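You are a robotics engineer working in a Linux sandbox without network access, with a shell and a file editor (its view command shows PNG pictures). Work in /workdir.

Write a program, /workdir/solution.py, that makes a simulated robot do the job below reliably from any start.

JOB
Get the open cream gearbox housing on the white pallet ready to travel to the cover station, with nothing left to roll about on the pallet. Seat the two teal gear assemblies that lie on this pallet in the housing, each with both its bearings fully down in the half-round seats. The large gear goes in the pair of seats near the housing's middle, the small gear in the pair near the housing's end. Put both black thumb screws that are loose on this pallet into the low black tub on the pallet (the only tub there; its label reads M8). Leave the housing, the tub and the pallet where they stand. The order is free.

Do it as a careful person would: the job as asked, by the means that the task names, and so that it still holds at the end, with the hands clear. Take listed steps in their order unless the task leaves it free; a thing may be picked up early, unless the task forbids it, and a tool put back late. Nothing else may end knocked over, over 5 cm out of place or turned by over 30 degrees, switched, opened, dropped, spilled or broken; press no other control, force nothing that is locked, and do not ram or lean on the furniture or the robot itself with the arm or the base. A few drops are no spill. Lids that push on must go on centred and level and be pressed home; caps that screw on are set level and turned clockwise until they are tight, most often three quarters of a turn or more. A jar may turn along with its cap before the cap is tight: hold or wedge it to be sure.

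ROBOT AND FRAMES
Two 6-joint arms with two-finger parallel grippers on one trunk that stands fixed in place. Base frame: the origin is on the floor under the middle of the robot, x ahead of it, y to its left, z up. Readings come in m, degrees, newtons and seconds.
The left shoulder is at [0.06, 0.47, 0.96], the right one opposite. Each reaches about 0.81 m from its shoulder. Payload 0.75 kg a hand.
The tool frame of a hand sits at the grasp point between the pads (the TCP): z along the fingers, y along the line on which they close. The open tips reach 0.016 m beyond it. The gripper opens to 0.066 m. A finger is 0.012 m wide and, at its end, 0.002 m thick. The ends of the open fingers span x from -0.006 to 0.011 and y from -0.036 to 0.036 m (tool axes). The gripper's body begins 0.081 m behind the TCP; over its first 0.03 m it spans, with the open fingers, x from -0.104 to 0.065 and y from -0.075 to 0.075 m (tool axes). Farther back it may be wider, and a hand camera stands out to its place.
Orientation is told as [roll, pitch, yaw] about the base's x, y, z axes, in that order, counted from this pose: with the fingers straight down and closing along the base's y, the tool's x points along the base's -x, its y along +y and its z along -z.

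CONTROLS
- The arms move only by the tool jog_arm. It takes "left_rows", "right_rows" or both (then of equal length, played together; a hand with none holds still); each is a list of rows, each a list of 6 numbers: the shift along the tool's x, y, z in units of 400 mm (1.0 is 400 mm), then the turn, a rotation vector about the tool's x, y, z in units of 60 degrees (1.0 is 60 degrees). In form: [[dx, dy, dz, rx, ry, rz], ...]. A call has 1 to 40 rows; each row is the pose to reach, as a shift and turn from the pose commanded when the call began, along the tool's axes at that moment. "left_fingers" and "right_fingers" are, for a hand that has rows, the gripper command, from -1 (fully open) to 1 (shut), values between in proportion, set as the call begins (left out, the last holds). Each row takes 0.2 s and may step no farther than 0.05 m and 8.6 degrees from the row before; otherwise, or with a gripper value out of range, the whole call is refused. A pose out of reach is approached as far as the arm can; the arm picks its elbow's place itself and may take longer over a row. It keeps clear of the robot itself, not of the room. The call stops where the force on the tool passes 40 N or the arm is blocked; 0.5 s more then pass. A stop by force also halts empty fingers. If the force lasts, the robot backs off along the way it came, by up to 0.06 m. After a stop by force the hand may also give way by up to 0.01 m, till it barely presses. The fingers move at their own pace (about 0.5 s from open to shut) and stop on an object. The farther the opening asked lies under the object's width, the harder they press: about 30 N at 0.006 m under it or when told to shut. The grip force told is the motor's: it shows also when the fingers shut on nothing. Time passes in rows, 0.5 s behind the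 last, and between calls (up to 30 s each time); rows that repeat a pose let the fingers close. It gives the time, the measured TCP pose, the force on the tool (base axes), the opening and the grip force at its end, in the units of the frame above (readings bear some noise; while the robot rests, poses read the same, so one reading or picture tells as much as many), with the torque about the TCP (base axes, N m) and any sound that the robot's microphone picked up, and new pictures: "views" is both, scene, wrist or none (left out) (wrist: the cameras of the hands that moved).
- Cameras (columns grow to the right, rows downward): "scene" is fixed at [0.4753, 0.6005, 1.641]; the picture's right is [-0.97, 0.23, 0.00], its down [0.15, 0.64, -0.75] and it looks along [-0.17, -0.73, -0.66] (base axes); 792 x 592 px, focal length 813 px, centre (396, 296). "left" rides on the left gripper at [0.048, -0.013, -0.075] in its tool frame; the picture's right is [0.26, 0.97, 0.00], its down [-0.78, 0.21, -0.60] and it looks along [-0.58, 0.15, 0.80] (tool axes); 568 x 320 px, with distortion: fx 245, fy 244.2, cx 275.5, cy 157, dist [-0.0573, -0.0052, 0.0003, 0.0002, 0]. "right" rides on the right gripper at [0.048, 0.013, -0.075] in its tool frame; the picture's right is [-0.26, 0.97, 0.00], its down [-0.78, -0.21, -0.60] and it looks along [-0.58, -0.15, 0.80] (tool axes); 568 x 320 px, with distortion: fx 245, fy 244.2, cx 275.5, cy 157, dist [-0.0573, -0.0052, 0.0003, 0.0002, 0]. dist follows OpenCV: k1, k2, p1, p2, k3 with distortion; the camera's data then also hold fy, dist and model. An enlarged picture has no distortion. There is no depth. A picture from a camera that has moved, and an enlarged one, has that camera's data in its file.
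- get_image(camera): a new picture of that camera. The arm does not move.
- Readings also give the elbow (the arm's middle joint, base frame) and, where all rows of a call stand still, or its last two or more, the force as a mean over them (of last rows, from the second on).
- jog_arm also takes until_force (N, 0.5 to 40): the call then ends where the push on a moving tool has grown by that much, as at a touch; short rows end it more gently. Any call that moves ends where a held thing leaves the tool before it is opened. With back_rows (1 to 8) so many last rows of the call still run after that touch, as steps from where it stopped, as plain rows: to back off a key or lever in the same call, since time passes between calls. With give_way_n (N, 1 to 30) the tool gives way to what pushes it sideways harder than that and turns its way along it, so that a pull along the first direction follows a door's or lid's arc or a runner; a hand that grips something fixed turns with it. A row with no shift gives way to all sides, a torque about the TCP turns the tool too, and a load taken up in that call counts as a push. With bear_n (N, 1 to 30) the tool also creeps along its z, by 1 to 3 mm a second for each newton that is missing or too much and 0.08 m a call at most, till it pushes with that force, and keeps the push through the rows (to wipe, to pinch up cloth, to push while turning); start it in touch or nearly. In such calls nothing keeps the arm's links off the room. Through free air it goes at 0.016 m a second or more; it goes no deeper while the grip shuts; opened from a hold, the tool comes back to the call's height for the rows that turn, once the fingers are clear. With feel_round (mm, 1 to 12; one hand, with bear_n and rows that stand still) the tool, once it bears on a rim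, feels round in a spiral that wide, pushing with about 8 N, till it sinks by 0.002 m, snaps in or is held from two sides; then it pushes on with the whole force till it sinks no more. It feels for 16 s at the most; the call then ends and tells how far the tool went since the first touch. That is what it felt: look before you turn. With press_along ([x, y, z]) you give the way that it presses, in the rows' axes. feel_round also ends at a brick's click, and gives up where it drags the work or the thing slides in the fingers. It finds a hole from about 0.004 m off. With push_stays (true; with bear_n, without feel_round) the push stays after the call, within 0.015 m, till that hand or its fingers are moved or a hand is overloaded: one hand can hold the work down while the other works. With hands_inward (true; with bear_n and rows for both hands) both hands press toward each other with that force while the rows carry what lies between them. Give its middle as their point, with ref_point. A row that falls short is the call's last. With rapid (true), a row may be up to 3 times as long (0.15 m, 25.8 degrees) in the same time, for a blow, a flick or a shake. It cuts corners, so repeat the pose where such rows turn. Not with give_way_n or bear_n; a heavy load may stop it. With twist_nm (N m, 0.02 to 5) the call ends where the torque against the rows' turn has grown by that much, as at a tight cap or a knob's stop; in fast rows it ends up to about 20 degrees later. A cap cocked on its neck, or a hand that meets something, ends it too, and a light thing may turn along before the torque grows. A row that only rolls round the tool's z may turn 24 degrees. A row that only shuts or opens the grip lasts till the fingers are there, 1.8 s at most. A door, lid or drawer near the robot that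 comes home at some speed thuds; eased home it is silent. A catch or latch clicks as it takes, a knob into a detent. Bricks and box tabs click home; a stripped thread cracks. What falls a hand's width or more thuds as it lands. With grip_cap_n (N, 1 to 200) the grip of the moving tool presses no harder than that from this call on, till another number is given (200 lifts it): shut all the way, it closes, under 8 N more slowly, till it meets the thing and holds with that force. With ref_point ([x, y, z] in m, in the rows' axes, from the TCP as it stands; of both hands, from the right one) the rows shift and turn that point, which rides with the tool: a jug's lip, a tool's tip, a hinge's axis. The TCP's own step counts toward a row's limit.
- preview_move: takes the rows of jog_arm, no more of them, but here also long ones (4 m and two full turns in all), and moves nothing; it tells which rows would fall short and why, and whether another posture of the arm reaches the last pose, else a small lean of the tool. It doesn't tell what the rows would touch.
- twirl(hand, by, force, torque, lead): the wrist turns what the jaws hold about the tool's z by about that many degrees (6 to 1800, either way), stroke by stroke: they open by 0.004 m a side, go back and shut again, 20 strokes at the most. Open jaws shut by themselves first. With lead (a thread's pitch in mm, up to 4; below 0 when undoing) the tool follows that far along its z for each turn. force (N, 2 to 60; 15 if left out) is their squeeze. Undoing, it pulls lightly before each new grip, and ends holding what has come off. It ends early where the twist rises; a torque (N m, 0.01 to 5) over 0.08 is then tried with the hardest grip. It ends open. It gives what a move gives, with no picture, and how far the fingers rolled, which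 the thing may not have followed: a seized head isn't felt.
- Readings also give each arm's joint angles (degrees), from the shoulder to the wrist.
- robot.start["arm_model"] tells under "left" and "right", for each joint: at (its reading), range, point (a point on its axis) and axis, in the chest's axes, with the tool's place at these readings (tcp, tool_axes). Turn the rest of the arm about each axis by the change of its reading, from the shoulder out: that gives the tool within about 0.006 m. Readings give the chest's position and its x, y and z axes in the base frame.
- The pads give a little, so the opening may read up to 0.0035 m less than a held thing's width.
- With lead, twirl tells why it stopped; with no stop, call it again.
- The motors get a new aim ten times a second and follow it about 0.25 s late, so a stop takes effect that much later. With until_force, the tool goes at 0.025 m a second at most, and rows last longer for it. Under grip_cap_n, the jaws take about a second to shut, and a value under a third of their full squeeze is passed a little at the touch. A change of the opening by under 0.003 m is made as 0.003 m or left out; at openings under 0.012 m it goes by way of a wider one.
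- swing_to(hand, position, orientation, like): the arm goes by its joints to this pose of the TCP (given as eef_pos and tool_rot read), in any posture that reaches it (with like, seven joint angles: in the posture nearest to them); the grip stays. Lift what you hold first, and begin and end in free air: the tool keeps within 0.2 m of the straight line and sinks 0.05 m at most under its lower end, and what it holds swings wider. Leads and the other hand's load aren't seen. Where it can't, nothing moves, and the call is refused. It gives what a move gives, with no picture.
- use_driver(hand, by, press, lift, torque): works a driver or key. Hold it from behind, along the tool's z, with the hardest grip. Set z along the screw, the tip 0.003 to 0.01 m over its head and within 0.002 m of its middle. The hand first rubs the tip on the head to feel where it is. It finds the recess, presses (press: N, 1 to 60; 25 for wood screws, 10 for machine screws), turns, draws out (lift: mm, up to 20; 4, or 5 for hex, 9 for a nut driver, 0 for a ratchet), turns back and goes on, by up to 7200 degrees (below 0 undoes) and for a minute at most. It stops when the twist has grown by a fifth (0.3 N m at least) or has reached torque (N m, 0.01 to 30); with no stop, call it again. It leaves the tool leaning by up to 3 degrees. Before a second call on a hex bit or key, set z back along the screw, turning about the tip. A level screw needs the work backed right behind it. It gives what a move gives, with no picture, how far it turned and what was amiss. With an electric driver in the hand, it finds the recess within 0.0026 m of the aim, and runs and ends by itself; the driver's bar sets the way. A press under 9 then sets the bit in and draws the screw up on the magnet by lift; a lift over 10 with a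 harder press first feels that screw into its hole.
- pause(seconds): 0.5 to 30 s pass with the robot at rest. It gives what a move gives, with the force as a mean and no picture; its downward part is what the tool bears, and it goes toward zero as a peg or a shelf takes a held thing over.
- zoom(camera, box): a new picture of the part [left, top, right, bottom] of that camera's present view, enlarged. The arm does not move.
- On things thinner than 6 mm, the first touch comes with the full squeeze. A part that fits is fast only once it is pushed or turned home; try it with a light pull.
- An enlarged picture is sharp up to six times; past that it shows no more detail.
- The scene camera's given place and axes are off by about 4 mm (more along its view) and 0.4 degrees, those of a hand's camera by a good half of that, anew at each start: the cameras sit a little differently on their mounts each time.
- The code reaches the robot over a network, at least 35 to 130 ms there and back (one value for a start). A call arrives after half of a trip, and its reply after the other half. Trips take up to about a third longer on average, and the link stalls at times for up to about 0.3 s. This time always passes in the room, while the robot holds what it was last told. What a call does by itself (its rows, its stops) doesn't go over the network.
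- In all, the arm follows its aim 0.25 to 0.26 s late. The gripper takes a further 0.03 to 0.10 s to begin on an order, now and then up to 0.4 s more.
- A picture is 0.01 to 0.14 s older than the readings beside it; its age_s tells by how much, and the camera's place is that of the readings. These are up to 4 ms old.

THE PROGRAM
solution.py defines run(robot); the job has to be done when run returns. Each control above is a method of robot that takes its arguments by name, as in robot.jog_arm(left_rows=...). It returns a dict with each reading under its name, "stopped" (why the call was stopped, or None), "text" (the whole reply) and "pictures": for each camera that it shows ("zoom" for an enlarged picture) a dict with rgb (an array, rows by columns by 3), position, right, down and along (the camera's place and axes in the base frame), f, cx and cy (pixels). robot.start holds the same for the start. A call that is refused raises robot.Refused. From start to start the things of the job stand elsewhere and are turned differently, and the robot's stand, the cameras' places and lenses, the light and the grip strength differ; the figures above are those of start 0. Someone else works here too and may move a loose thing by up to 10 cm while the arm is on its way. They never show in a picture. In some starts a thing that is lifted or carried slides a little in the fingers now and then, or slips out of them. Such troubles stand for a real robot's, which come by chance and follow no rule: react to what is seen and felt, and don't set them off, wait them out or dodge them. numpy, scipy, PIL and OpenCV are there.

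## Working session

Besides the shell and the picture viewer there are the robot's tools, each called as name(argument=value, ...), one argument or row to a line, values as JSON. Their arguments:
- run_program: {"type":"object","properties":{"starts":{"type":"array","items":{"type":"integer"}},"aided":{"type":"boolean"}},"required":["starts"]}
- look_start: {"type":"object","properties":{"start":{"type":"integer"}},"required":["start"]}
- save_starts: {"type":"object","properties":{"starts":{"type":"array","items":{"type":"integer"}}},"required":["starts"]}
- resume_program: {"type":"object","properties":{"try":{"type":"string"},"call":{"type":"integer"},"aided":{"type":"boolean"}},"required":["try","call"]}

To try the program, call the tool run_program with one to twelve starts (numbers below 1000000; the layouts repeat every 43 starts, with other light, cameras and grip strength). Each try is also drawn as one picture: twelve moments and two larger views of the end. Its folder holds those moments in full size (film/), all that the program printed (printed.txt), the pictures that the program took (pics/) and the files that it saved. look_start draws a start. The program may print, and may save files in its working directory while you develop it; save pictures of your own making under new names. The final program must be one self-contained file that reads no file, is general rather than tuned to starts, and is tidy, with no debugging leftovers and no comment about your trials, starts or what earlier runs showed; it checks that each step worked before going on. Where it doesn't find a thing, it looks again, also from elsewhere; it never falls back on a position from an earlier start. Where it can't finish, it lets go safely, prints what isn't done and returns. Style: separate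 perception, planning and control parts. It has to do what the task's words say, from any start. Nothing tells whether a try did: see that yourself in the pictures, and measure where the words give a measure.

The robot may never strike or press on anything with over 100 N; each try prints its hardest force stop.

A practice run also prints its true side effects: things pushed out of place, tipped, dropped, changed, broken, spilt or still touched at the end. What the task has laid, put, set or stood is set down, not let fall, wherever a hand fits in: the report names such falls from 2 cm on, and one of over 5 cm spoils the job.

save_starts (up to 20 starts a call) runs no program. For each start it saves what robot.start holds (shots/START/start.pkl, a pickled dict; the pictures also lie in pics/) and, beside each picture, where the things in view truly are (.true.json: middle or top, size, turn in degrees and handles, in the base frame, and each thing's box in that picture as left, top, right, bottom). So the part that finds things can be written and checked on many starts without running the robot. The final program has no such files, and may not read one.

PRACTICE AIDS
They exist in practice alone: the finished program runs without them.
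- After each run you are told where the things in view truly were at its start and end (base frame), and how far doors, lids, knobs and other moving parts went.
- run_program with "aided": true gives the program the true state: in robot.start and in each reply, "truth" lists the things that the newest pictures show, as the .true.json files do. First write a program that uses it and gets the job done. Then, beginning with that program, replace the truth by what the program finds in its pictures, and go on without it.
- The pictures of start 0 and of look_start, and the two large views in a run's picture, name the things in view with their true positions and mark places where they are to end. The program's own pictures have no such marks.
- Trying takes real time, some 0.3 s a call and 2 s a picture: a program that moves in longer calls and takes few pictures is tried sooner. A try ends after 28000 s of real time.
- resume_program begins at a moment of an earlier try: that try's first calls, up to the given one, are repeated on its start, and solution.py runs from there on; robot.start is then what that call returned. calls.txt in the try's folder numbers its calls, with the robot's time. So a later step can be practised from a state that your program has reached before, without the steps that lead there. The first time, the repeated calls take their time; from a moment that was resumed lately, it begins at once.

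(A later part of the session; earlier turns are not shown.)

```bash
cd /workdir && ls -la . src dev runs && wc -l src/*.py dev/*.py
```

```text
.:
total 68
drwxr-xr-x  8 agent agent  4096 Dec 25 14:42 .
drwxr-xr-x 22 root  root   4096 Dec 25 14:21 ..
drwxr-xr-x  2 agent agent  4096 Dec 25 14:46 dev
drwxr-xr-x  2 agent agent  4096 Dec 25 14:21 pics
drwxr-xr-x 10 agent agent  4096 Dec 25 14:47 runs
drwxr-xr-x 34 agent agent  4096 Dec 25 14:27 shots
-rw-r--r--  1 agent agent 29184 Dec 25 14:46 solution.py
drwxr-xr-x  2 agent agent  4096 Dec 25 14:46 src
drwxr-xr-x  3 agent agent  4096 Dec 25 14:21 start0

dev:
total 4108
drwxr-xr-x 2 agent agent    4096 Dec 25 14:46 .
drwxr-xr-x 8 agent agent    4096 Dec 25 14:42 ..
-rw-r--r-- 1 agent agent   24620 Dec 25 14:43 _all.py
-rw-r--r-- 1 agent agent    2228 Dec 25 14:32 base.py
-rw-r--r-- 1 agent agent     223 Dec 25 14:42 build.py
-rw-r--r-- 1 agent agent     644 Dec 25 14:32 e1.py
-rw-r--r-- 1 agent agent    2143 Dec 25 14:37 e2.py
-rw-r--r-- 1 agent agent    1467 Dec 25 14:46 e3.py
-rw-r--r-- 1 agent agent    1745 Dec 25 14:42 lib.py
-rw-r--r-- 1 agent agent 3617729 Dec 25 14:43 m1.png
-rw-r--r-- 1 agent agent  506393 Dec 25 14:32 m2.png
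-rw-r--r-- 1 agent agent     597 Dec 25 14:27 mont.py
-rw-r--r-- 1 agent agent    1193 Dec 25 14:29 rect.py
-rw-r--r-- 1 agent agent    1617 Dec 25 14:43 t1.py
-rw-r--r-- 1 agent agent     982 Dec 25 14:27 tab.py

runs:
total 40
drwxr-xr-x 10 agent agent 4096 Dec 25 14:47 .
drwxr-xr-x  8 agent agent 4096 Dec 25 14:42 ..
drwxr-xr-x  4 agent agent 4096 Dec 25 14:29 003_start0
drwxr-xr-x  4 agent agent 4096 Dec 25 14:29 003_start14
drwxr-xr-x  4 agent agent 4096 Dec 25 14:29 003_start4
drwxr-xr-x  4 agent agent 4096 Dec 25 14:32 004_start4
drwxr-xr-x  4 agent agent 4096 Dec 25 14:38 005_start1
drwxr-xr-x  4 agent agent 4096 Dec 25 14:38 005_start10
drwxr-xr-x  4 agent agent 4096 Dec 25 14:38 005_start4
drwxr-xr-x  4 agent agent 4096 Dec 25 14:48 006_start1

src:
total 44
drwxr-xr-x 2 agent agent  4096 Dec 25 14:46 .
drwxr-xr-x 8 agent agent  4096 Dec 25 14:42 ..
-rw-r--r-- 1 agent agent  2515 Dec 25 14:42 a_geometry.py
-rw-r--r-- 1 agent agent 12667 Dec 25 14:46 b_shapes.py
-rw-r--r-- 1 agent agent 10382 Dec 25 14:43 c_perception.py
-rw-r--r-- 1 agent agent  2153 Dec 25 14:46 d_planning.py
   92 src/a_geometry.py
  279 src/b_shapes.py
  193 src/c_perception.py
   43 src/d_planning.py
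  537 dev/_all.py
   39 dev/base.py
    5 dev/build.py
   17 dev/e1.py
   34 dev/e2.py
   26 dev/e3.py
   32 dev/lib.py
   12 dev/mont.py
   24 dev/rect.py
   30 dev/t1.py
   16 dev/tab.py
 1379 total
```

```bash
cd /workdir && cat src/a_geometry.py src/b_shapes.py
```

```text
"""Seat two gear assemblies in the gearbox housing and put two thumb screws into the tub.

Parts: geometry, shapes, perception, planning, control, and the job itself.
Lengths are in metres; a pose is a 4 x 4 matrix.
"""
import itertools

import cv2
import numpy as np
from scipy.spatial import ConvexHull
from scipy.spatial.transform import Rotation

# ======================================================================================
# Geometry
# ======================================================================================

MM = 0.001
DEG = np.pi / 180
X, Y, Z = np.eye(3)


def unit(v):
    v = np.asarray(v, float)
    return v / np.maximum(np.linalg.norm(v, axis=-1, keepdims=True), 1e-12)


def norm(v):
    return np.linalg.norm(v, axis=-1)


def rotation(vector):
    return Rotation.from_rotvec(np.array(vector, float)).as_matrix()


def rotation_vector(matrix):
    return Rotation.from_matrix(matrix[..., :3, :3]).as_rotvec()


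def pose_of(position=(0, 0, 0), axes=np.eye(3)):
    pose = np.eye(4)
    pose[:3, :3], pose[:3, 3] = axes, position
    return pose


def flat_pose(position, yaw):
    return pose_of(position, rotation(yaw * Z))


def yaw_of(pose):
    return np.arctan2(pose[1, 0], pose[0, 0])


def axes_from(z, y):
    """Right-handed axes with this z, and y as near to the given one as it can be."""
    z = unit(z)
    y = unit(y - z * (z @ y))
    return np.stack([np.cross(y, z), y, z], axis=1)


def inverse(pose):
    return pose_of(-pose[:3, :3].T @ pose[:3, 3], pose[:3, :3].T)


def apply(pose, points):
    return np.asarray(points) @ pose[:3, :3].T + pose[:3, 3]


def shifted(pose, shift):
    return pose_of(pose[:3, 3] + shift, pose[:3, :3])


def turned(pose, vector, pivot=None):
    """The pose turned by a rotation vector about a point (left out: about its own origin)."""
    pivot = pose[:3, 3] if pivot is None else pivot
    turn = rotation(vector)
    return pose_of(pivot + turn @ (pose[:3, 3] - pivot), turn @ pose[:3, :3])


def difference(start, end):
    """Shift and rotation vector that take one pose to another."""
    return end[:3, 3] - start[:3, 3], rotation_vector(end[:3, :3] @ start[:3, :3].T)


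def between(start, end, share):
    shift, turn = difference(start, end)
    return shifted(turned(start, share * turn), share * shift)


def turn_onto(a, b):
    """The shortest rotation vector that takes direction a to direction b."""
    axis = np.cross(unit(a), unit(b))
    return unit(axis) * np.arctan2(norm(axis), unit(a) @ unit(b))


# ======================================================================================
# Shapes: what the parts and the gripper look like, and the room they take up
# ======================================================================================

PALLET_TOP = 0.92
PALLET_SIZE = np.array([0.382, 0.350])
LIGHT, TEAL = 0, 1  # picture channels that edges are looked for in


class Edges:
    """Points on a body's edges, each with its tangent and a direction into the face it bounds.

    sign tells whether that face is higher (1) or lower (-1) in the channel, or either (0).
    """

    def __init__(self, rows):
        self.rows = rows
        self.point, self.tangent, self.inward = rows[:, 0:3], rows[:, 3:6], rows[:, 6:9]
        self.channel, self.sign = rows[:, 9].astype(int), rows[:, 10]

    def __len__(self):
        return len(self.rows)

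    def __getitem__(self, which):
        return Edges(self.rows[which])

    @staticmethod
    def make(point, tangent, inward, channel, sign):
        columns = [np.broadcast_to(v, point.shape) for v in (point, tangent, inward)]
        return Edges(np.hstack(columns + [np.tile([channel, sign], (len(point), 1))]))

    @staticmethod
    def join(parts):
        return Edges(np.vstack([part.rows for part in parts]))


def line_edge(start, end, inward, sign, channel=LIGHT, step=2.5 * MM):
    start, end = np.asarray(start, float), np.asarray(end, float)
    count = max(1, int(norm(end - start) / step))
    share = (np.arange(count)[:, None] + 0.5) / count
    return Edges.make(start + share * (end - start), unit(end - start), inward, channel, sign)


def arc_edge(centre, u, v, radius, span, sign, step=2.5 * MM):
    """An arc from direction u towards v; the face it bounds lies inside it."""
    count = max(3, int(radius * span / step))
    angle = (np.arange(count)[:, None] + 0.5) / count * span
    out = np.cos(angle) * u + np.sin(angle) * v
    return Edges.make(centre + radius * out, np.cos(angle) * v - np.sin(angle) * u, -out, LIGHT, sign)


def box_distance(points, low, high, corner=0.0):
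    """Signed distance to a box whose upright edges are rounded."""
    low, high = np.asarray(low, float), np.asarray(high, float)
    q = np.abs(points - (low + high) / 2) - (high - low) / 2
    a, b = q[..., 0] + corner, q[..., 1] + corner
    side = np.hypot(np.maximum(a, 0), np.maximum(b, 0)) + np.minimum(np.maximum(a, b), 0) - corner
    return extruded(side, q[..., 2])


def extruded(side, end):
    return np.hypot(np.maximum(side, 0), np.maximum(end, 0)) + np.minimum(np.maximum(side, end), 0)


class Housing:
    """Origin in the middle of the top face, x along the shafts, y towards the roomy end."""
    name = "housing"
    height = rest_height = 78 * MM
    radius = 0.125
    seat_y = {"large gear": 13.5 * MM, "small gear": -52.5 * MM}

    def __init__(self):
        parts = []
        for side in (-1, 1):
            def across(y, x0, x1, inward):
                parts.append(line_edge(np.array([side * x0, y, 0]) * MM, np.array([side * x1, y, 0]) * MM, inward * Y, 1))

            def along(x, y0, y1, inward):
                parts.append(line_edge(np.array([side * x, y0, 0]) * MM, np.array([side * x, y1, 0]) * MM, side * inward * X, 1))

            for y0, y1 in ((-84.7, -63.3), (-41.7, 2.7), (24.3, 48.5)):  # outer lips
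                along(66.8, y0 + 1, y1 - 1, -1)
                across(y0, 54.5, 66, 1)
                across(y1, 54.5, 66, -1)
            for y0, y1 in ((-76, -64), (-41, -29), (-10, 2), (25, 37)):
                along(53.2, y0, y1, 1)
            for y0, y1 in ((-28.5, -10.5), (37.5, 82.7)):  # lands beside the seats
                along(30, y0 + 1, y1 - 1, 1)
            along(52, 50, 87, -1)
            for seat in (13.5, -52.5):
                across(seat + 24, 31, 52, 1)
                across(seat - 24, 31, 52, -1)
                for x, radius in ((30, 24), (53.2, 10.8), (66.8, 10.8)):
                    parts.append(arc_edge(np.array([side * x, seat, 0]) * MM, Y, -Z, radius * MM, np.pi, 0, 4 * MM))
            for end, inner in ((1, 82.7), (-1, -84.9)):  # end flanges
                across(inner, 0, 29, end)
                across(end * 110.5, 0, 27, -end)
                parts.append(arc_edge(np.array([side * 27, end * 85.5, 0]) * MM, side * X, end * Y, 25 * MM, np.pi / 2, 1))
        for y in (101.5, -98.5):  # brass inserts
            parts.append(arc_edge(y * MM * Y, X, Y, 3.4 * MM, 2 * np.pi, -1, 2 * MM))
        self._edges = Edges.join(parts)

    def edges(self, eye):
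        return self._edges

    def distance(self, points):
        p = points / MM
        x, y, z = np.abs(p[..., 0]), p[..., 1], p[..., 2]
        solid = np.minimum.reduce([box_distance(p, (-52, -110.5, -8), (52, 110.5, 0), 25),
                                   box_distance(p, (-45, -98, -78), (45, 96, 0), 12),
                                   box_distance(p, (-56, -108, -78), (56, 106, -72), 18),
                                   box_distance(p, (-67, -84.7, -32), (67, 48.5, 0))])
        off_axis = np.hypot(np.minimum(np.abs(y - 13.5), np.abs(y + 52.5)), z)
        hollow = np.minimum.reduce([box_distance(p, (-30, -84.9, -72), (30, 82.7, 200)),
                                    extruded(off_axis - 24, x - 53), off_axis - 10.8])
        return np.maximum(solid, -hollow) * MM

    def seat(self, gear_name):
        return self.seat_y[gear_name] * Y


class Tub:
    """Origin in the middle of its underside."""
    name = "tub"
    rest_height = 0.0
    radius = 0.1
    half = np.array([70, 50]) * MM
    height = 52 * MM
    floor = 3 * MM

    def edges(self, eye):
        parts = []
        for out, run, reach, length in ((X, Y, *self.half), (Y, X, *self.half[::-1])):
            for side in (-1, 1):
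                normal, ends = side * out, (length - 8 * MM) * run
                facing = (eye - reach * normal) @ normal > 0
                middle = (reach - 2 * MM) * normal if facing else reach * normal + self.height * Z
                parts.append(line_edge(middle - ends, middle + ends, Z if facing else -Z - normal, -1, step=4 * MM))
        for sx, sy in itertools.product((-1, 1), repeat=2):
            corner = np.append(self.half * (sx, sy), 0)
            if ((eye - corner)[0] * sx > 0) != ((eye - corner)[1] * sy > 0):
                inward = -unit([sx, sy, 0])
                parts.append(line_edge(corner + 5 * MM * (inward + Z), corner + 2.5 * MM * inward + 48 * MM * Z, inward, -1, step=4 * MM))
        return Edges.join(parts)

    def distance(self, points):
        inner = self.half - 3 * MM
        return np.maximum(box_distance(points, (*-self.half, 0), (*self.half, self.height), 6 * MM),
                          -box_distance(points, (*-inner, self.floor), (*inner, 1.0), 4 * MM))


class Spindle:
    """A row of cylinders along x, each given as start, end and radius in mm, and its look."""

    def __init__(self, name, cylinders, rest_height, step):
        self.name, self.rest_height, self.step = name, rest_height * MM, step * MM
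        self.cylinders = [(a * MM, b * MM, r * MM, look) for a, b, r, look in cylinders]
        self.radius = max(np.hypot(max(-a, b), r) for a, b, r, _ in self.cylinders)

    def edges(self, eye):
        off_axis = max(np.hypot(eye[1], eye[2]), 1e-6)
        bearing = np.arctan2(eye[2], eye[1])
        parts = []
        for start, end, radius, look in self.cylinders:
            if look is None:
                continue
            channel, sign = {"teal": (TEAL, 1), "dark": (LIGHT, -1), "metal": (LIGHT, 0)}[look]
            if off_axis > radius:
                for side in (-1, 1):
                    angle = bearing + side * np.arccos(radius / off_axis)
                    out = np.array([0, np.cos(angle), np.sin(angle)])
                    parts.append(line_edge((start + MM) * X + radius * out, (end - MM) * X + radius * out,
                                           -out, sign, channel, 0.6 * self.step))
            for x, end_normal in ((start, -X), (end, X)):
                rim = arc_edge(x * X, Y, Z, radius - (2 * MM if look == "teal" else 0.3 * MM), 2 * np.pi, sign, self.step)
                sight = eye - rim.point
                side_seen, end_seen = np.sum(sight * rim.inward, axis=1) < 0, sight @ end_normal > 0
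                keep = (side_seen | end_seen) if look == "metal" else (side_seen != end_seen)
                parts.append(Edges.make(rim.point, rim.tangent, rim.inward - end_normal, channel, sign)[keep])
        return Edges.join(parts)

    def distance(self, points):
        x, r = points[..., 0], np.hypot(points[..., 1], points[..., 2])
        return np.minimum.reduce([extruded(r - radius, np.abs(x - (a + b) / 2) - (b - a) / 2)
                                  for a, b, radius, _ in self.cylinders])

    def surface(self):
        """Points on the rims, for clearance checks."""
        return np.vstack([arc_edge(x * X, Y, Z, r, 2 * np.pi, 0, max(r / 3, 4 * MM)).point
                          for a, b, r, _ in self.cylinders for x in (a, (a + b) / 2, b)])


class Gear(Spindle):
    """Origin in the middle of the wheel; the long end of the shaft points along x."""

    def __init__(self, name, wheel_radius, wheel_width, hub_radius, short_end):
        half = wheel_width / 2
        super().__init__(name, [(-half, half, wheel_radius, "teal"),
                                (-37, -half, hub_radius, "dark"), (half, 37, hub_radius, "dark"),
                                (-51, -37, 23.5, "metal"), (37, 51, 23.5, "metal"),
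                                (-short_end, -51, 6.85, "dark"), (51, 88.5, 6.85, "dark")], wheel_radius, 2.5)
        self.wheel_radius, self.wheel_width, self.hub_radius = wheel_radius * MM, wheel_width * MM, hub_radius * MM


HOUSING, TUB = Housing(), Tub()
LARGE_GEAR, SMALL_GEAR = Gear("large gear", 46, 24, 14.25, 66), Gear("small gear", 24, 27, 12.25, 59)
# The screw's origin is in the middle of its knob, and x points away from the shank.
SCREW = Spindle("thumb screw", [(-5.5, 5.5, 9, "dark"), (-11.5, -5.5, 5.5, None), (-28.5, -11.5, 3, "metal")], 28.5, 1.5)


class Convex:
    """A convex solid given by its corners."""

    def __init__(self, corners):
        self.corners = np.asarray(corners, float)
        self.planes = ConvexHull(self.corners).equations
        self.radius = norm(self.corners).max()

    def distance(self, points):
        return (points @ self.planes[:, :3].T + self.planes[:, 3]).max(axis=-1)


class Body:
    """A shape at a pose."""

    def __init__(self, shape, pose):
        self.shape, self.pose = shape, pose

    @property
    def position(self):
        return self.pose[:3, 3]

    def distance(self, points):
        return self.shape.distance((points - self.position) @ self.pose[:3, :3])


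FULL_GAP = 66 * MM
TIPS = np.array([4, 0, 16]) * MM  # the point between the fingertips, in the tool frame
# Sections of a finger in the tool frame, mm: z, least and greatest x, inner and outer y from the jaw.
FINGER_SECTIONS = [(16, -0.9, 8.9, 0.1, 2.3), (-24, -14.9, 17.2, 4.0, 19.4), (-36, -20, 20, 5, 24),
                   (-50, -27, 29, 6, 27), (-75, -28, 27, 6.5, 27)]
# Boxes round the rail, the wrist, the camera and the bracket opposite it, mm.
HAND_BOXES = [((-20, -76, -104), (20, 76, -73)), ((-40, -36, -200), (36, 36, -95)),
              ((20, -27, -96), (66, 27, -72)), ((-116, -24, -140), (-60, 24, -94))]


def finger_corners(sections, side):
    """Corners of each section, in order round it, for the jaw at y = 0."""
    return np.array([[(x0, side * y0, z), (x1, side * y0, z), (x1, side * y1, z), (x0, side * y1, z)]
                     for z, x0, x1, y0, y1 in sections]) * MM


class Fingertips:
    """The outlines of both fingertips as their own hand's camera sees them."""
    radius = 0.1

    def __init__(self, gap):
        parts = []
        for side in (-1, 1):
            tip, back = finger_corners(FINGER_SECTIONS[:2], side) + side * gap / 2 * Y
            parts += [line_edge(tip[2], back[2], -X, -1, step=2 * MM), line_edge(tip[0], back[0], side * Y, -1, step=2 * MM),
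                      line_edge(tip[0] + MM * X, tip[1] - MM * X, side * Y - Z, -1, step=0.8 * MM)]
        self._edges = Edges.join(parts)

    def edges(self, eye):
        return self._edges

    def distance(self, points):
        return np.full(points.shape[:-1], 1.0)


FINGER_PARTS = [(side, Convex(finger_corners(part, side).reshape(-1, 3)))
                for side in (-1, 1) for part in (FINGER_SECTIONS[:3], FINGER_SECTIONS[2:])]


def finger_bodies(tool, gap):
    return [Body(part, tool @ pose_of(side * gap / 2 * Y)) for side, part in FINGER_PARTS]
```

```bash
cd /workdir && cat src/c_perception.py src/d_planning.py dev/build.py dev/lib.py dev/e3.py dev/tab.py
```

```text
# ======================================================================================
# Perception
# ======================================================================================

class View:
    """An undistorted picture, with the pose of its camera (x right, y down, z along the view)."""
    BINS = 16

    def __init__(self, picture):
        self.rgb = picture["rgb"]
        self.height, self.width = self.rgb.shape[:2]
        self.focal, self.centre = picture["f"], np.array([picture["cx"], picture["cy"]]) - 0.5
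        self.pose = pose_of(picture["position"], axes_from(np.array(picture["along"]), np.array(picture["down"])))
        red, green, blue = cv2.split(cv2.GaussianBlur(self.rgb.astype(np.float32), (0, 0), 0.8))
        self.light = 0.4 * red + 0.4 * green + 0.2 * blue
        self.teal = np.clip((np.minimum(green, 1.25 * blue) - red) / (green + red + 25), 0, 0.35)
        level = cv2.GaussianBlur(self.light, (0, 0), 6) + 40
        self.gradients = [(cv2.Sobel(channel, cv2.CV_32F, 1, 0) / 8 * gain, cv2.Sobel(channel, cv2.CV_32F, 0, 1) / 8 * gain)
                          for channel, gain in ((self.light, 1 / level), (self.teal, 2.5))]
        self._responses = {}

    @property
    def eye(self):
        return self.pose[:3, 3]

    def project(self, points):
        local = (points - self.eye) @ self.pose[:3, :3]
        return self.centre + self.focal * local[..., :2] / np.maximum(local[..., 2:], 1e-3)

    def ray(self, pixels):
        flat = (np.asarray(pixels, float) - self.centre) / self.focal
        return unit(np.concatenate([flat, np.ones_like(flat[..., :1])], axis=-1) @ self.pose[:3, :3].T)

    def on_level(self, pixels, height):
        ray = self.ray(pixels)
        return self.eye + ray * (height - self.eye[2]) / np.minimum(ray[..., 2:], -1e-3)

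    def inside(self, pixels, margin=3):
        return np.all((pixels >= margin) & (pixels <= np.array([self.width, self.height]) - 1 - margin), axis=-1)

    @staticmethod
    def sample(image, pixels):
        pixels = np.asarray(pixels, np.float32)
        grid = pixels.reshape(len(pixels), -1, 2)
        return cv2.remap(image, grid, None, cv2.INTER_LINEAR, borderMode=cv2.BORDER_REPLICATE).reshape(pixels.shape[:-1])

    def response(self, channel, direction, either_way, slack):
        """How well each pixel lies near an edge that rises in one of BINS directions."""
        key = (channel, direction % (self.BINS // 2) if either_way else direction, either_way, slack)
        if key not in self._responses:
            angle = 2 * np.pi * direction / self.BINS
            gx, gy = self.gradients[channel]
            size = np.hypot(gx, gy) + 1e-6
            agreement = (gx * np.float32(np.cos(angle)) + gy * np.float32(np.sin(angle))) / size
            agreement = np.abs(agreement) if either_way else np.maximum(agreement, 0)
            value = agreement ** 6 * size ** 2 / (size ** 2 + 0.015 ** 2)
            value = cv2.dilate(value, np.ones((2 * slack - 1,) * 2, np.uint8))
            self._responses[key] = cv2.GaussianBlur(value, (0, 0), 0.7 * slack)
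        return self._responses[key]


def unobstructed(points, eye, bodies, margin):
    """Which points can be seen from the eye past the bodies, found by walking along each ray."""
    length = norm(eye - points)
    direction = (eye - points) / length[:, None]
    clear = np.ones(len(points), bool)
    for body in bodies:
        nearest = np.sum((body.position - points) * direction, axis=1)
        miss = norm(points + direction * nearest[:, None] - body.position)
        rays = np.flatnonzero(clear & (miss < body.shape.radius + margin))
        walked = np.maximum(2 * MM, nearest[rays] - body.shape.radius)
        end = np.minimum(length[rays], nearest[rays] + body.shape.radius)
        for _ in range(45):
            going = walked < end
            rays, walked, end = rays[going], walked[going], end[going]
            if not len(rays):
                break
            room = body.distance(points[rays] + direction[rays] * walked[:, None])
            hit = room < margin
            clear[rays[hit]] = False
            walked = np.where(hit, np.inf, walked + np.maximum(room - margin, 1.5 * MM))
    return clear


def visible_edges(view, body, others, margin=1.5 * MM):
    """The body's edges that neither it nor the other bodies hide."""
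    edges = body.shape.edges(apply(inverse(body.pose), view.eye))
    points = apply(body.pose, edges.point)
    keep = unobstructed(points, view.eye, [body], -0.15 * MM)
    keep[keep] = unobstructed(points[keep], view.eye, others, margin)
    return edges[keep]


def project_edges(view, pose, edges):
    """Pixels of the edges, and their normals in the picture, pointing up the expected slope."""
    pixels = view.project(apply(pose, edges.point))
    tangent = unit(view.project(apply(pose, edges.point + 1e-4 * edges.tangent)) - pixels)
    inward = view.project(apply(pose, edges.point + 1e-4 * edges.inward)) - pixels
    normal = tangent[:, ::-1] * (1, -1)
    flip = np.where(np.sum(normal * inward, axis=1) < 0, -1, 1) * np.where(edges.sign < 0, -1, 1)
    return pixels, normal * flip[:, None]


def slide_edges(view, pose, edges, reach, slack=2):
    """How well the edges match when slid over the picture by up to reach pixels each way."""
    pixels, normal = project_edges(view, pose, edges)
    direction = np.round(np.arctan2(normal[:, 1], normal[:, 0]) / (2 * np.pi) * View.BINS).astype(int) % View.BINS
    total = np.zeros((2 * reach + 1,) * 2, np.float32)
    for (u, v), channel, way, sign in zip(np.round(pixels).astype(int), edges.channel, direction, edges.sign):
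        u0, u1 = max(u - reach, 0), min(u + reach + 1, view.width)
        v0, v1 = max(v - reach, 0), min(v + reach + 1, view.height)
        if u0 < u1 and v0 < v1:
            patch = view.response(channel, way, sign == 0, slack)[v0:v1, u0:u1]
            total[v0 - v + reach:v1 - v + reach, u0 - u + reach:u1 - u + reach] += patch if sign else 0.6 * patch
    total /= max(len(edges), 1)
    _, score, _, place = cv2.minMaxLoc(total)
    return score, np.array(place, float) - reach


def match_edges(view, pose, edges, reach):
    """For each edge point: how far along its normal the picture's edge lies, and how strong it is."""
    pixels, normal = project_edges(view, pose, edges)
    offsets = np.arange(-reach - 0.5, reach + 0.6, 0.5)
    spots = pixels[:, None] + offsets[None, :, None] * normal[:, None]
    slope = np.zeros(spots.shape[:2])
    for channel, (gx, gy) in enumerate(view.gradients):
        these = edges.channel == channel
        if these.any():
            x, y = view.sample(gx, spots[these]), view.sample(gy, spots[these])
            rise = x * normal[these, :1] + y * normal[these, 1:]
            slope[these] = rise * (rise / (np.hypot(x, y) + 1e-6)) ** 4
    slope = np.where(edges.sign[:, None] == 0, np.abs(slope), slope)
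    before, here, after = slope[:, :-2], slope[:, 1:-1], slope[:, 2:]
    strength = np.where((here >= before) & (here > after) & (here > 0.004), here / (np.abs(here) + 0.02), 0)
    best = np.argmax(strength * np.exp(-0.5 * (offsets[1:-1] / (0.7 * reach)) ** 2), axis=1)
    row = np.arange(len(best))
    before, here, after = before[row, best], here[row, best], after[row, best]
    fine = 0.25 * (before - after) / np.minimum(before - 2 * here + after, -1e-9)
    return pixels, normal, offsets[1:-1][best] + np.clip(fine, -0.5, 0.5), strength[row, best] * view.inside(pixels)


class Fit:
    """A fitted pose, with the share of the edges in view that match and their number."""

    def __init__(self, pose, share=0.0, count=0, covariance=None):
        self.pose, self.share, self.count, self.covariance = pose, share, count, covariance


def fit_edges(view, body, others, spread, prior=None, reaches=(5, 4, 3, 2.5, 2, 2, 1.5)):
    """Refine a body's pose on the picture's edges.

    spread holds how far the pose may be from the prior: three shifts and three turns, base axes.
    """
    pose, prior = body.pose, body.pose if prior is None else prior
    stiffness = np.diag(1 / np.asarray(spread, float) ** 2)
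    for step, reach in enumerate(reaches):
        if step % 3 == 0:
            edges = visible_edges(view, Body(body.shape, pose), others)
            edges = edges[view.inside(view.project(apply(pose, edges.point)))]
            if len(edges) < 8:
                return Fit(pose)
        pixels, normal, offset, strength = match_edges(view, pose, edges, reach)
        points = apply(pose, edges.point)
        pull = np.stack([np.sum((view.project(points + 1e-5 * axis) - pixels) * normal, axis=1) / 1e-5 for axis in (X, Y, Z)], axis=1)
        jacobian = np.hstack([pull, np.cross(points - pose[:3, 3], pull)])
        back, change = np.concatenate(difference(pose, prior)), np.zeros(6)
        for _ in range(4):
            weight = strength / (1 + ((offset - jacobian @ change) / (0.4 * reach)) ** 2) ** 2
            information = jacobian.T @ (weight[:, None] * jacobian) + stiffness
            change = np.linalg.solve(information, jacobian.T @ (weight * offset) + stiffness @ back)
        pose = shifted(turned(pose, change[3:]), change[:3])
    matched = (strength > 0.25) & (np.abs(offset - jacobian @ change) < 1.0)
    return Fit(pose, matched.mean(), int(matched.sum()), np.linalg.inv(information))


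def fit_near(view, body, others, spread, reach, spins=(0.0,), depths=(1.0,)):
    """Fit a body that may show up to reach pixels from where it is expected, and turned in the picture."""
    edges = visible_edges(view, body, others)
    edges = edges[view.inside(view.project(apply(body.pose, edges.point)), -reach)]
    if len(edges) < 8:
        return Fit(body.pose)
    edges = edges[::1 + len(edges) // 220]
    pivot = apply(body.pose, edges.point.mean(axis=0))
    sight, tries = pivot - view.eye, []
    for spin, depth in itertools.product(spins, depths):
        pose = shifted(turned(body.pose, spin * unit(sight), pivot), (depth - 1) * sight)
        score, slide = slide_edges(view, pose, edges, reach)
        tries.append((score, turned(pose, turn_onto(sight, view.ray(view.project(pivot) + slide)), view.eye)))
    tries.sort(key=lambda t: -t[0])
    fits = [fit_edges(view, Body(body.shape, pose), others, spread, body.pose) for _, pose in tries[:3]]
    return max(fits, key=lambda fit: fit.share * fit.count)


# ======================================================================================
# Planning
# ======================================================================================

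class Kinematics:
    """An arm with its elbow up and a ball wrist."""

    def __init__(self, model, chest):
        point = np.array(model["point"])
        self.shoulder = chest + point[1]
        self.upper, self.fore = norm(point[3] - point[1]), norm(point[5] - point[3])
        self.hand = norm(np.array(model["tcp"]) - point[5])
        self.pitch_limit, self.roll_limit = model["range"][5][1] * DEG, model["range"][6][1] * DEG

    def wrist(self, tool):
        return tool[:3, 3] - self.hand * tool[:3, 2]

    def spare_reach(self, tool):
        return self.upper + self.fore - norm(self.wrist(tool) - self.shoulder)

    def joint_axes(self, tool):
        """A point on each joint's axis, and the axis, from the shoulder out."""
        wrist = self.wrist(tool)
        line = wrist - self.shoulder
        length = min(norm(line), self.upper + self.fore - MM)
        hinge = unit(np.cross(Z, line))
        lift = np.arccos(np.clip((self.upper ** 2 + length ** 2 - self.fore ** 2) / (2 * self.upper * length), -1, 1))
        elbow = self.shoulder + self.upper * (np.cos(lift) * unit(line) + np.sin(lift) * np.cross(unit(line), hinge))
        forearm = unit(wrist - elbow)
        return (np.array([self.shoulder, self.shoulder, elbow, wrist, wrist, wrist]),
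                np.array([Z, hinge, hinge, forearm, unit(np.cross(forearm, tool[:3, 2])), tool[:3, 2]]))

    def jacobian(self, tool):
        points, axes = self.joint_axes(tool)
        return np.hstack([np.cross(axes, tool[:3, 3] - points), axes]).T

    def spare_angle(self, tool):
        """How far the wrist's joints are from their ends and from lying in line."""
        _, (_, hinge, _, forearm, pitch_axis, roll_axis) = self.joint_axes(tool)
        twist, pitch, roll = np.arccos(np.clip([hinge @ pitch_axis, forearm @ roll_axis, pitch_axis @ tool[:3, 1]], -1, 1))
        return min(self.pitch_limit - pitch, pitch - 10 * DEG, self.roll_limit - roll, 120 * DEG - twist)
import glob,sys
def source(extra=()):
    return ''.join(open(f).read() for f in sorted(glob.glob('/workdir/src/*.py'))+list(extra))
if __name__=='__main__':
    open('/workdir/solution.py','w').write(source(sys.argv[1:]))
import build as _b, pickle, json, sys, time
open('/workdir/dev/_all.py','w').write(_b.source())
from _all import *
from mont import mont
np.set_printoptions(precision=2,suppress=True,linewidth=160)
def loadpic(p):
    c=json.load(open(p+'.json')); c={k:(np.array(v) if isinstance(v,list) else v) for k,v in c.items()}
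    c['rgb']=cv2.imread(p+'.png')[...,::-1].copy(); return c
def canvas(view,s=1): return cv2.resize(view.rgb[...,::-1],None,fx=s,fy=s,interpolation=cv2.INTER_CUBIC)
def draw(im,view,body,others=(),col=None):
    s=im.shape[1]/view.width
    e=visible_edges(view,body,list(others))
    if not len(e): return im
    px,n,off,st=match_edges(view,body.pose,e,2)
    for p,o,t in zip(px,off,st):
        if abs(p).max()<5000: cv2.circle(im,tuple(int(x) for x in ((p+.5)*s-.5)*16),16,col or ((0,200,0) if t>.25 and abs(o)<1 else (0,0,255)),-1,cv2.LINE_AA,4)
    return im
def label(im,t,y=16): cv2.putText(im,t,(4,y),0,.5,(0,0,0),3); cv2.putText(im,t,(4,y),0,.5,(0,255,255),1); return im
UP=rotation(-90*DEG*Y)
def bodies_from_truth(things):
    B={'screws':[]}
    for t in things:
        n=t['name']
        if 'centre' not in t or t['centre'][1]<-.4 or 'yaw' not in t: continue
        c=np.array(t['centre']); y=t['yaw']*DEG
        if n=='gearbox housing': B['housing']=Body(HOUSING,flat_pose(c+[0,0,.039],y+np.pi))
        if n=='large gear assembly': B['large']=Body(LARGE_GEAR,flat_pose(c,y))
        if n=='small gear assembly': B['small']=Body(SMALL_GEAR,flat_pose(c,y+np.pi))
        if n=='parts tub': B['tub']=Body(TUB,flat_pose(c-[0,0,.026],y))
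        if n=='thumb screw': B['screws'].append(Body(SCREW,pose_of(c+[0,0,.0115],UP)))
    return B
def allb(B): return [v for k,v in B.items() if k!='screws']+B['screws']

import pickle
def tool_of(r,h): return pose_of(r[h+'_eef_pos'],Rotation.from_euler('xyz',r[h+'_tool_rot'],degrees=True).as_matrix()@np.diag([-1.,1,-1]))
class H:
    def __init__(s,robot,h): s.r=robot;s.h=h;s.last=robot.start;s.aim=tool_of(s.last,h)
    def go(s,T,hold=0,**kw):
        d,w=difference(s.aim,T); n=int(max(1,np.ceil(norm(d)/.03),np.ceil(norm(w)/DEG/6)))
        A=s.aim[:3,:3].T
        kw[s.h+'_rows']=[(np.r_[A@d/.4,A@w/DEG/60]*min(1,(k+1)/n)).tolist() for k in range(n+hold)]
        s.last=s.r.jog_arm(**kw); s.aim=T
def face(t,s=1): return axes_from(np.array([0,-s*np.sin(t*DEG),-np.cos(t*DEG)]),np.array([-s,0,0.]))
def run(robot):
    B={t['name']:t for t in robot.start['truth'] if t.get('centre',[0,0])[1]>-.4}
    L=H(robot,'left');R=H(robot,'right')
    R.go(pose_of([.2,-.6,1.15],np.diag([-1.,1,-1])))
    P=pose_of(np.array(B["near housing's output seat"]['top'])+[0,.03,.085],face(42))
    L.go(shifted(P,[-.03,.05,.05]),left_fingers=.25); L.go(P)
    rng=np.random.default_rng(0); log=[]
    for k in range(60):
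        sc=[1,.4,.15][k%3]
        base=P if sc==1 else L.aim
        T=shifted(turned(base,rng.normal(size=3)*.7*DEG*sc),rng.normal(size=3)*.006*sc)
        L.go(T,hold=k%2*2)
        p=robot.zoom(camera='left',box=[50,0,510,259])['pictures']['zoom'] if k<40 else None
        log.append((T,{k:v for k,v in L.last.items() if k.startswith('left') or k=='time_s'},p))
    pickle.dump((robot.start,log),open('log.pkl','wb'))
import json,pickle,glob,numpy as np
def truth(i):
    th={}
    for c in ['scene','left','right']:
        for t in json.load(open(f'/workdir/shots/{i}/pics/000_{c}.true.json'))['things']:
            if t['name'] in('track roller',):continue
            k=(t['name'],tuple(t.get('centre',t.get('top'))))
            if k not in th: th[k]=t
    return list(th.values())
if __name__=='__main__':
  for i in range(32):
    s=pickle.load(open(f'shots/{i}/start.pkl','rb'))
    T=truth(i)
    def g(n): return [t for t in T if t['name']==n and t.get('centre',[0,0])[1]>-.4]
    def f(n): return ' '.join('(%.3f %.3f %4d%s)'%(t['centre'][0],t['centre'][1],t['yaw'],'' if not t['tilt'] else ' T%d'%t['tilt']) for t in g(n))
    print(i,'H',f('gearbox housing'),'S',f('small gear assembly'),'L',f('large gear assembly'),'T',f('parts tub'),'s',f('thumb screw'),g('gearbox housing')[0]['foot_top_z'][0], 'cam',np.round(s['pictures']['scene']['position'],2),int(s['pictures']['scene']['f']))
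```

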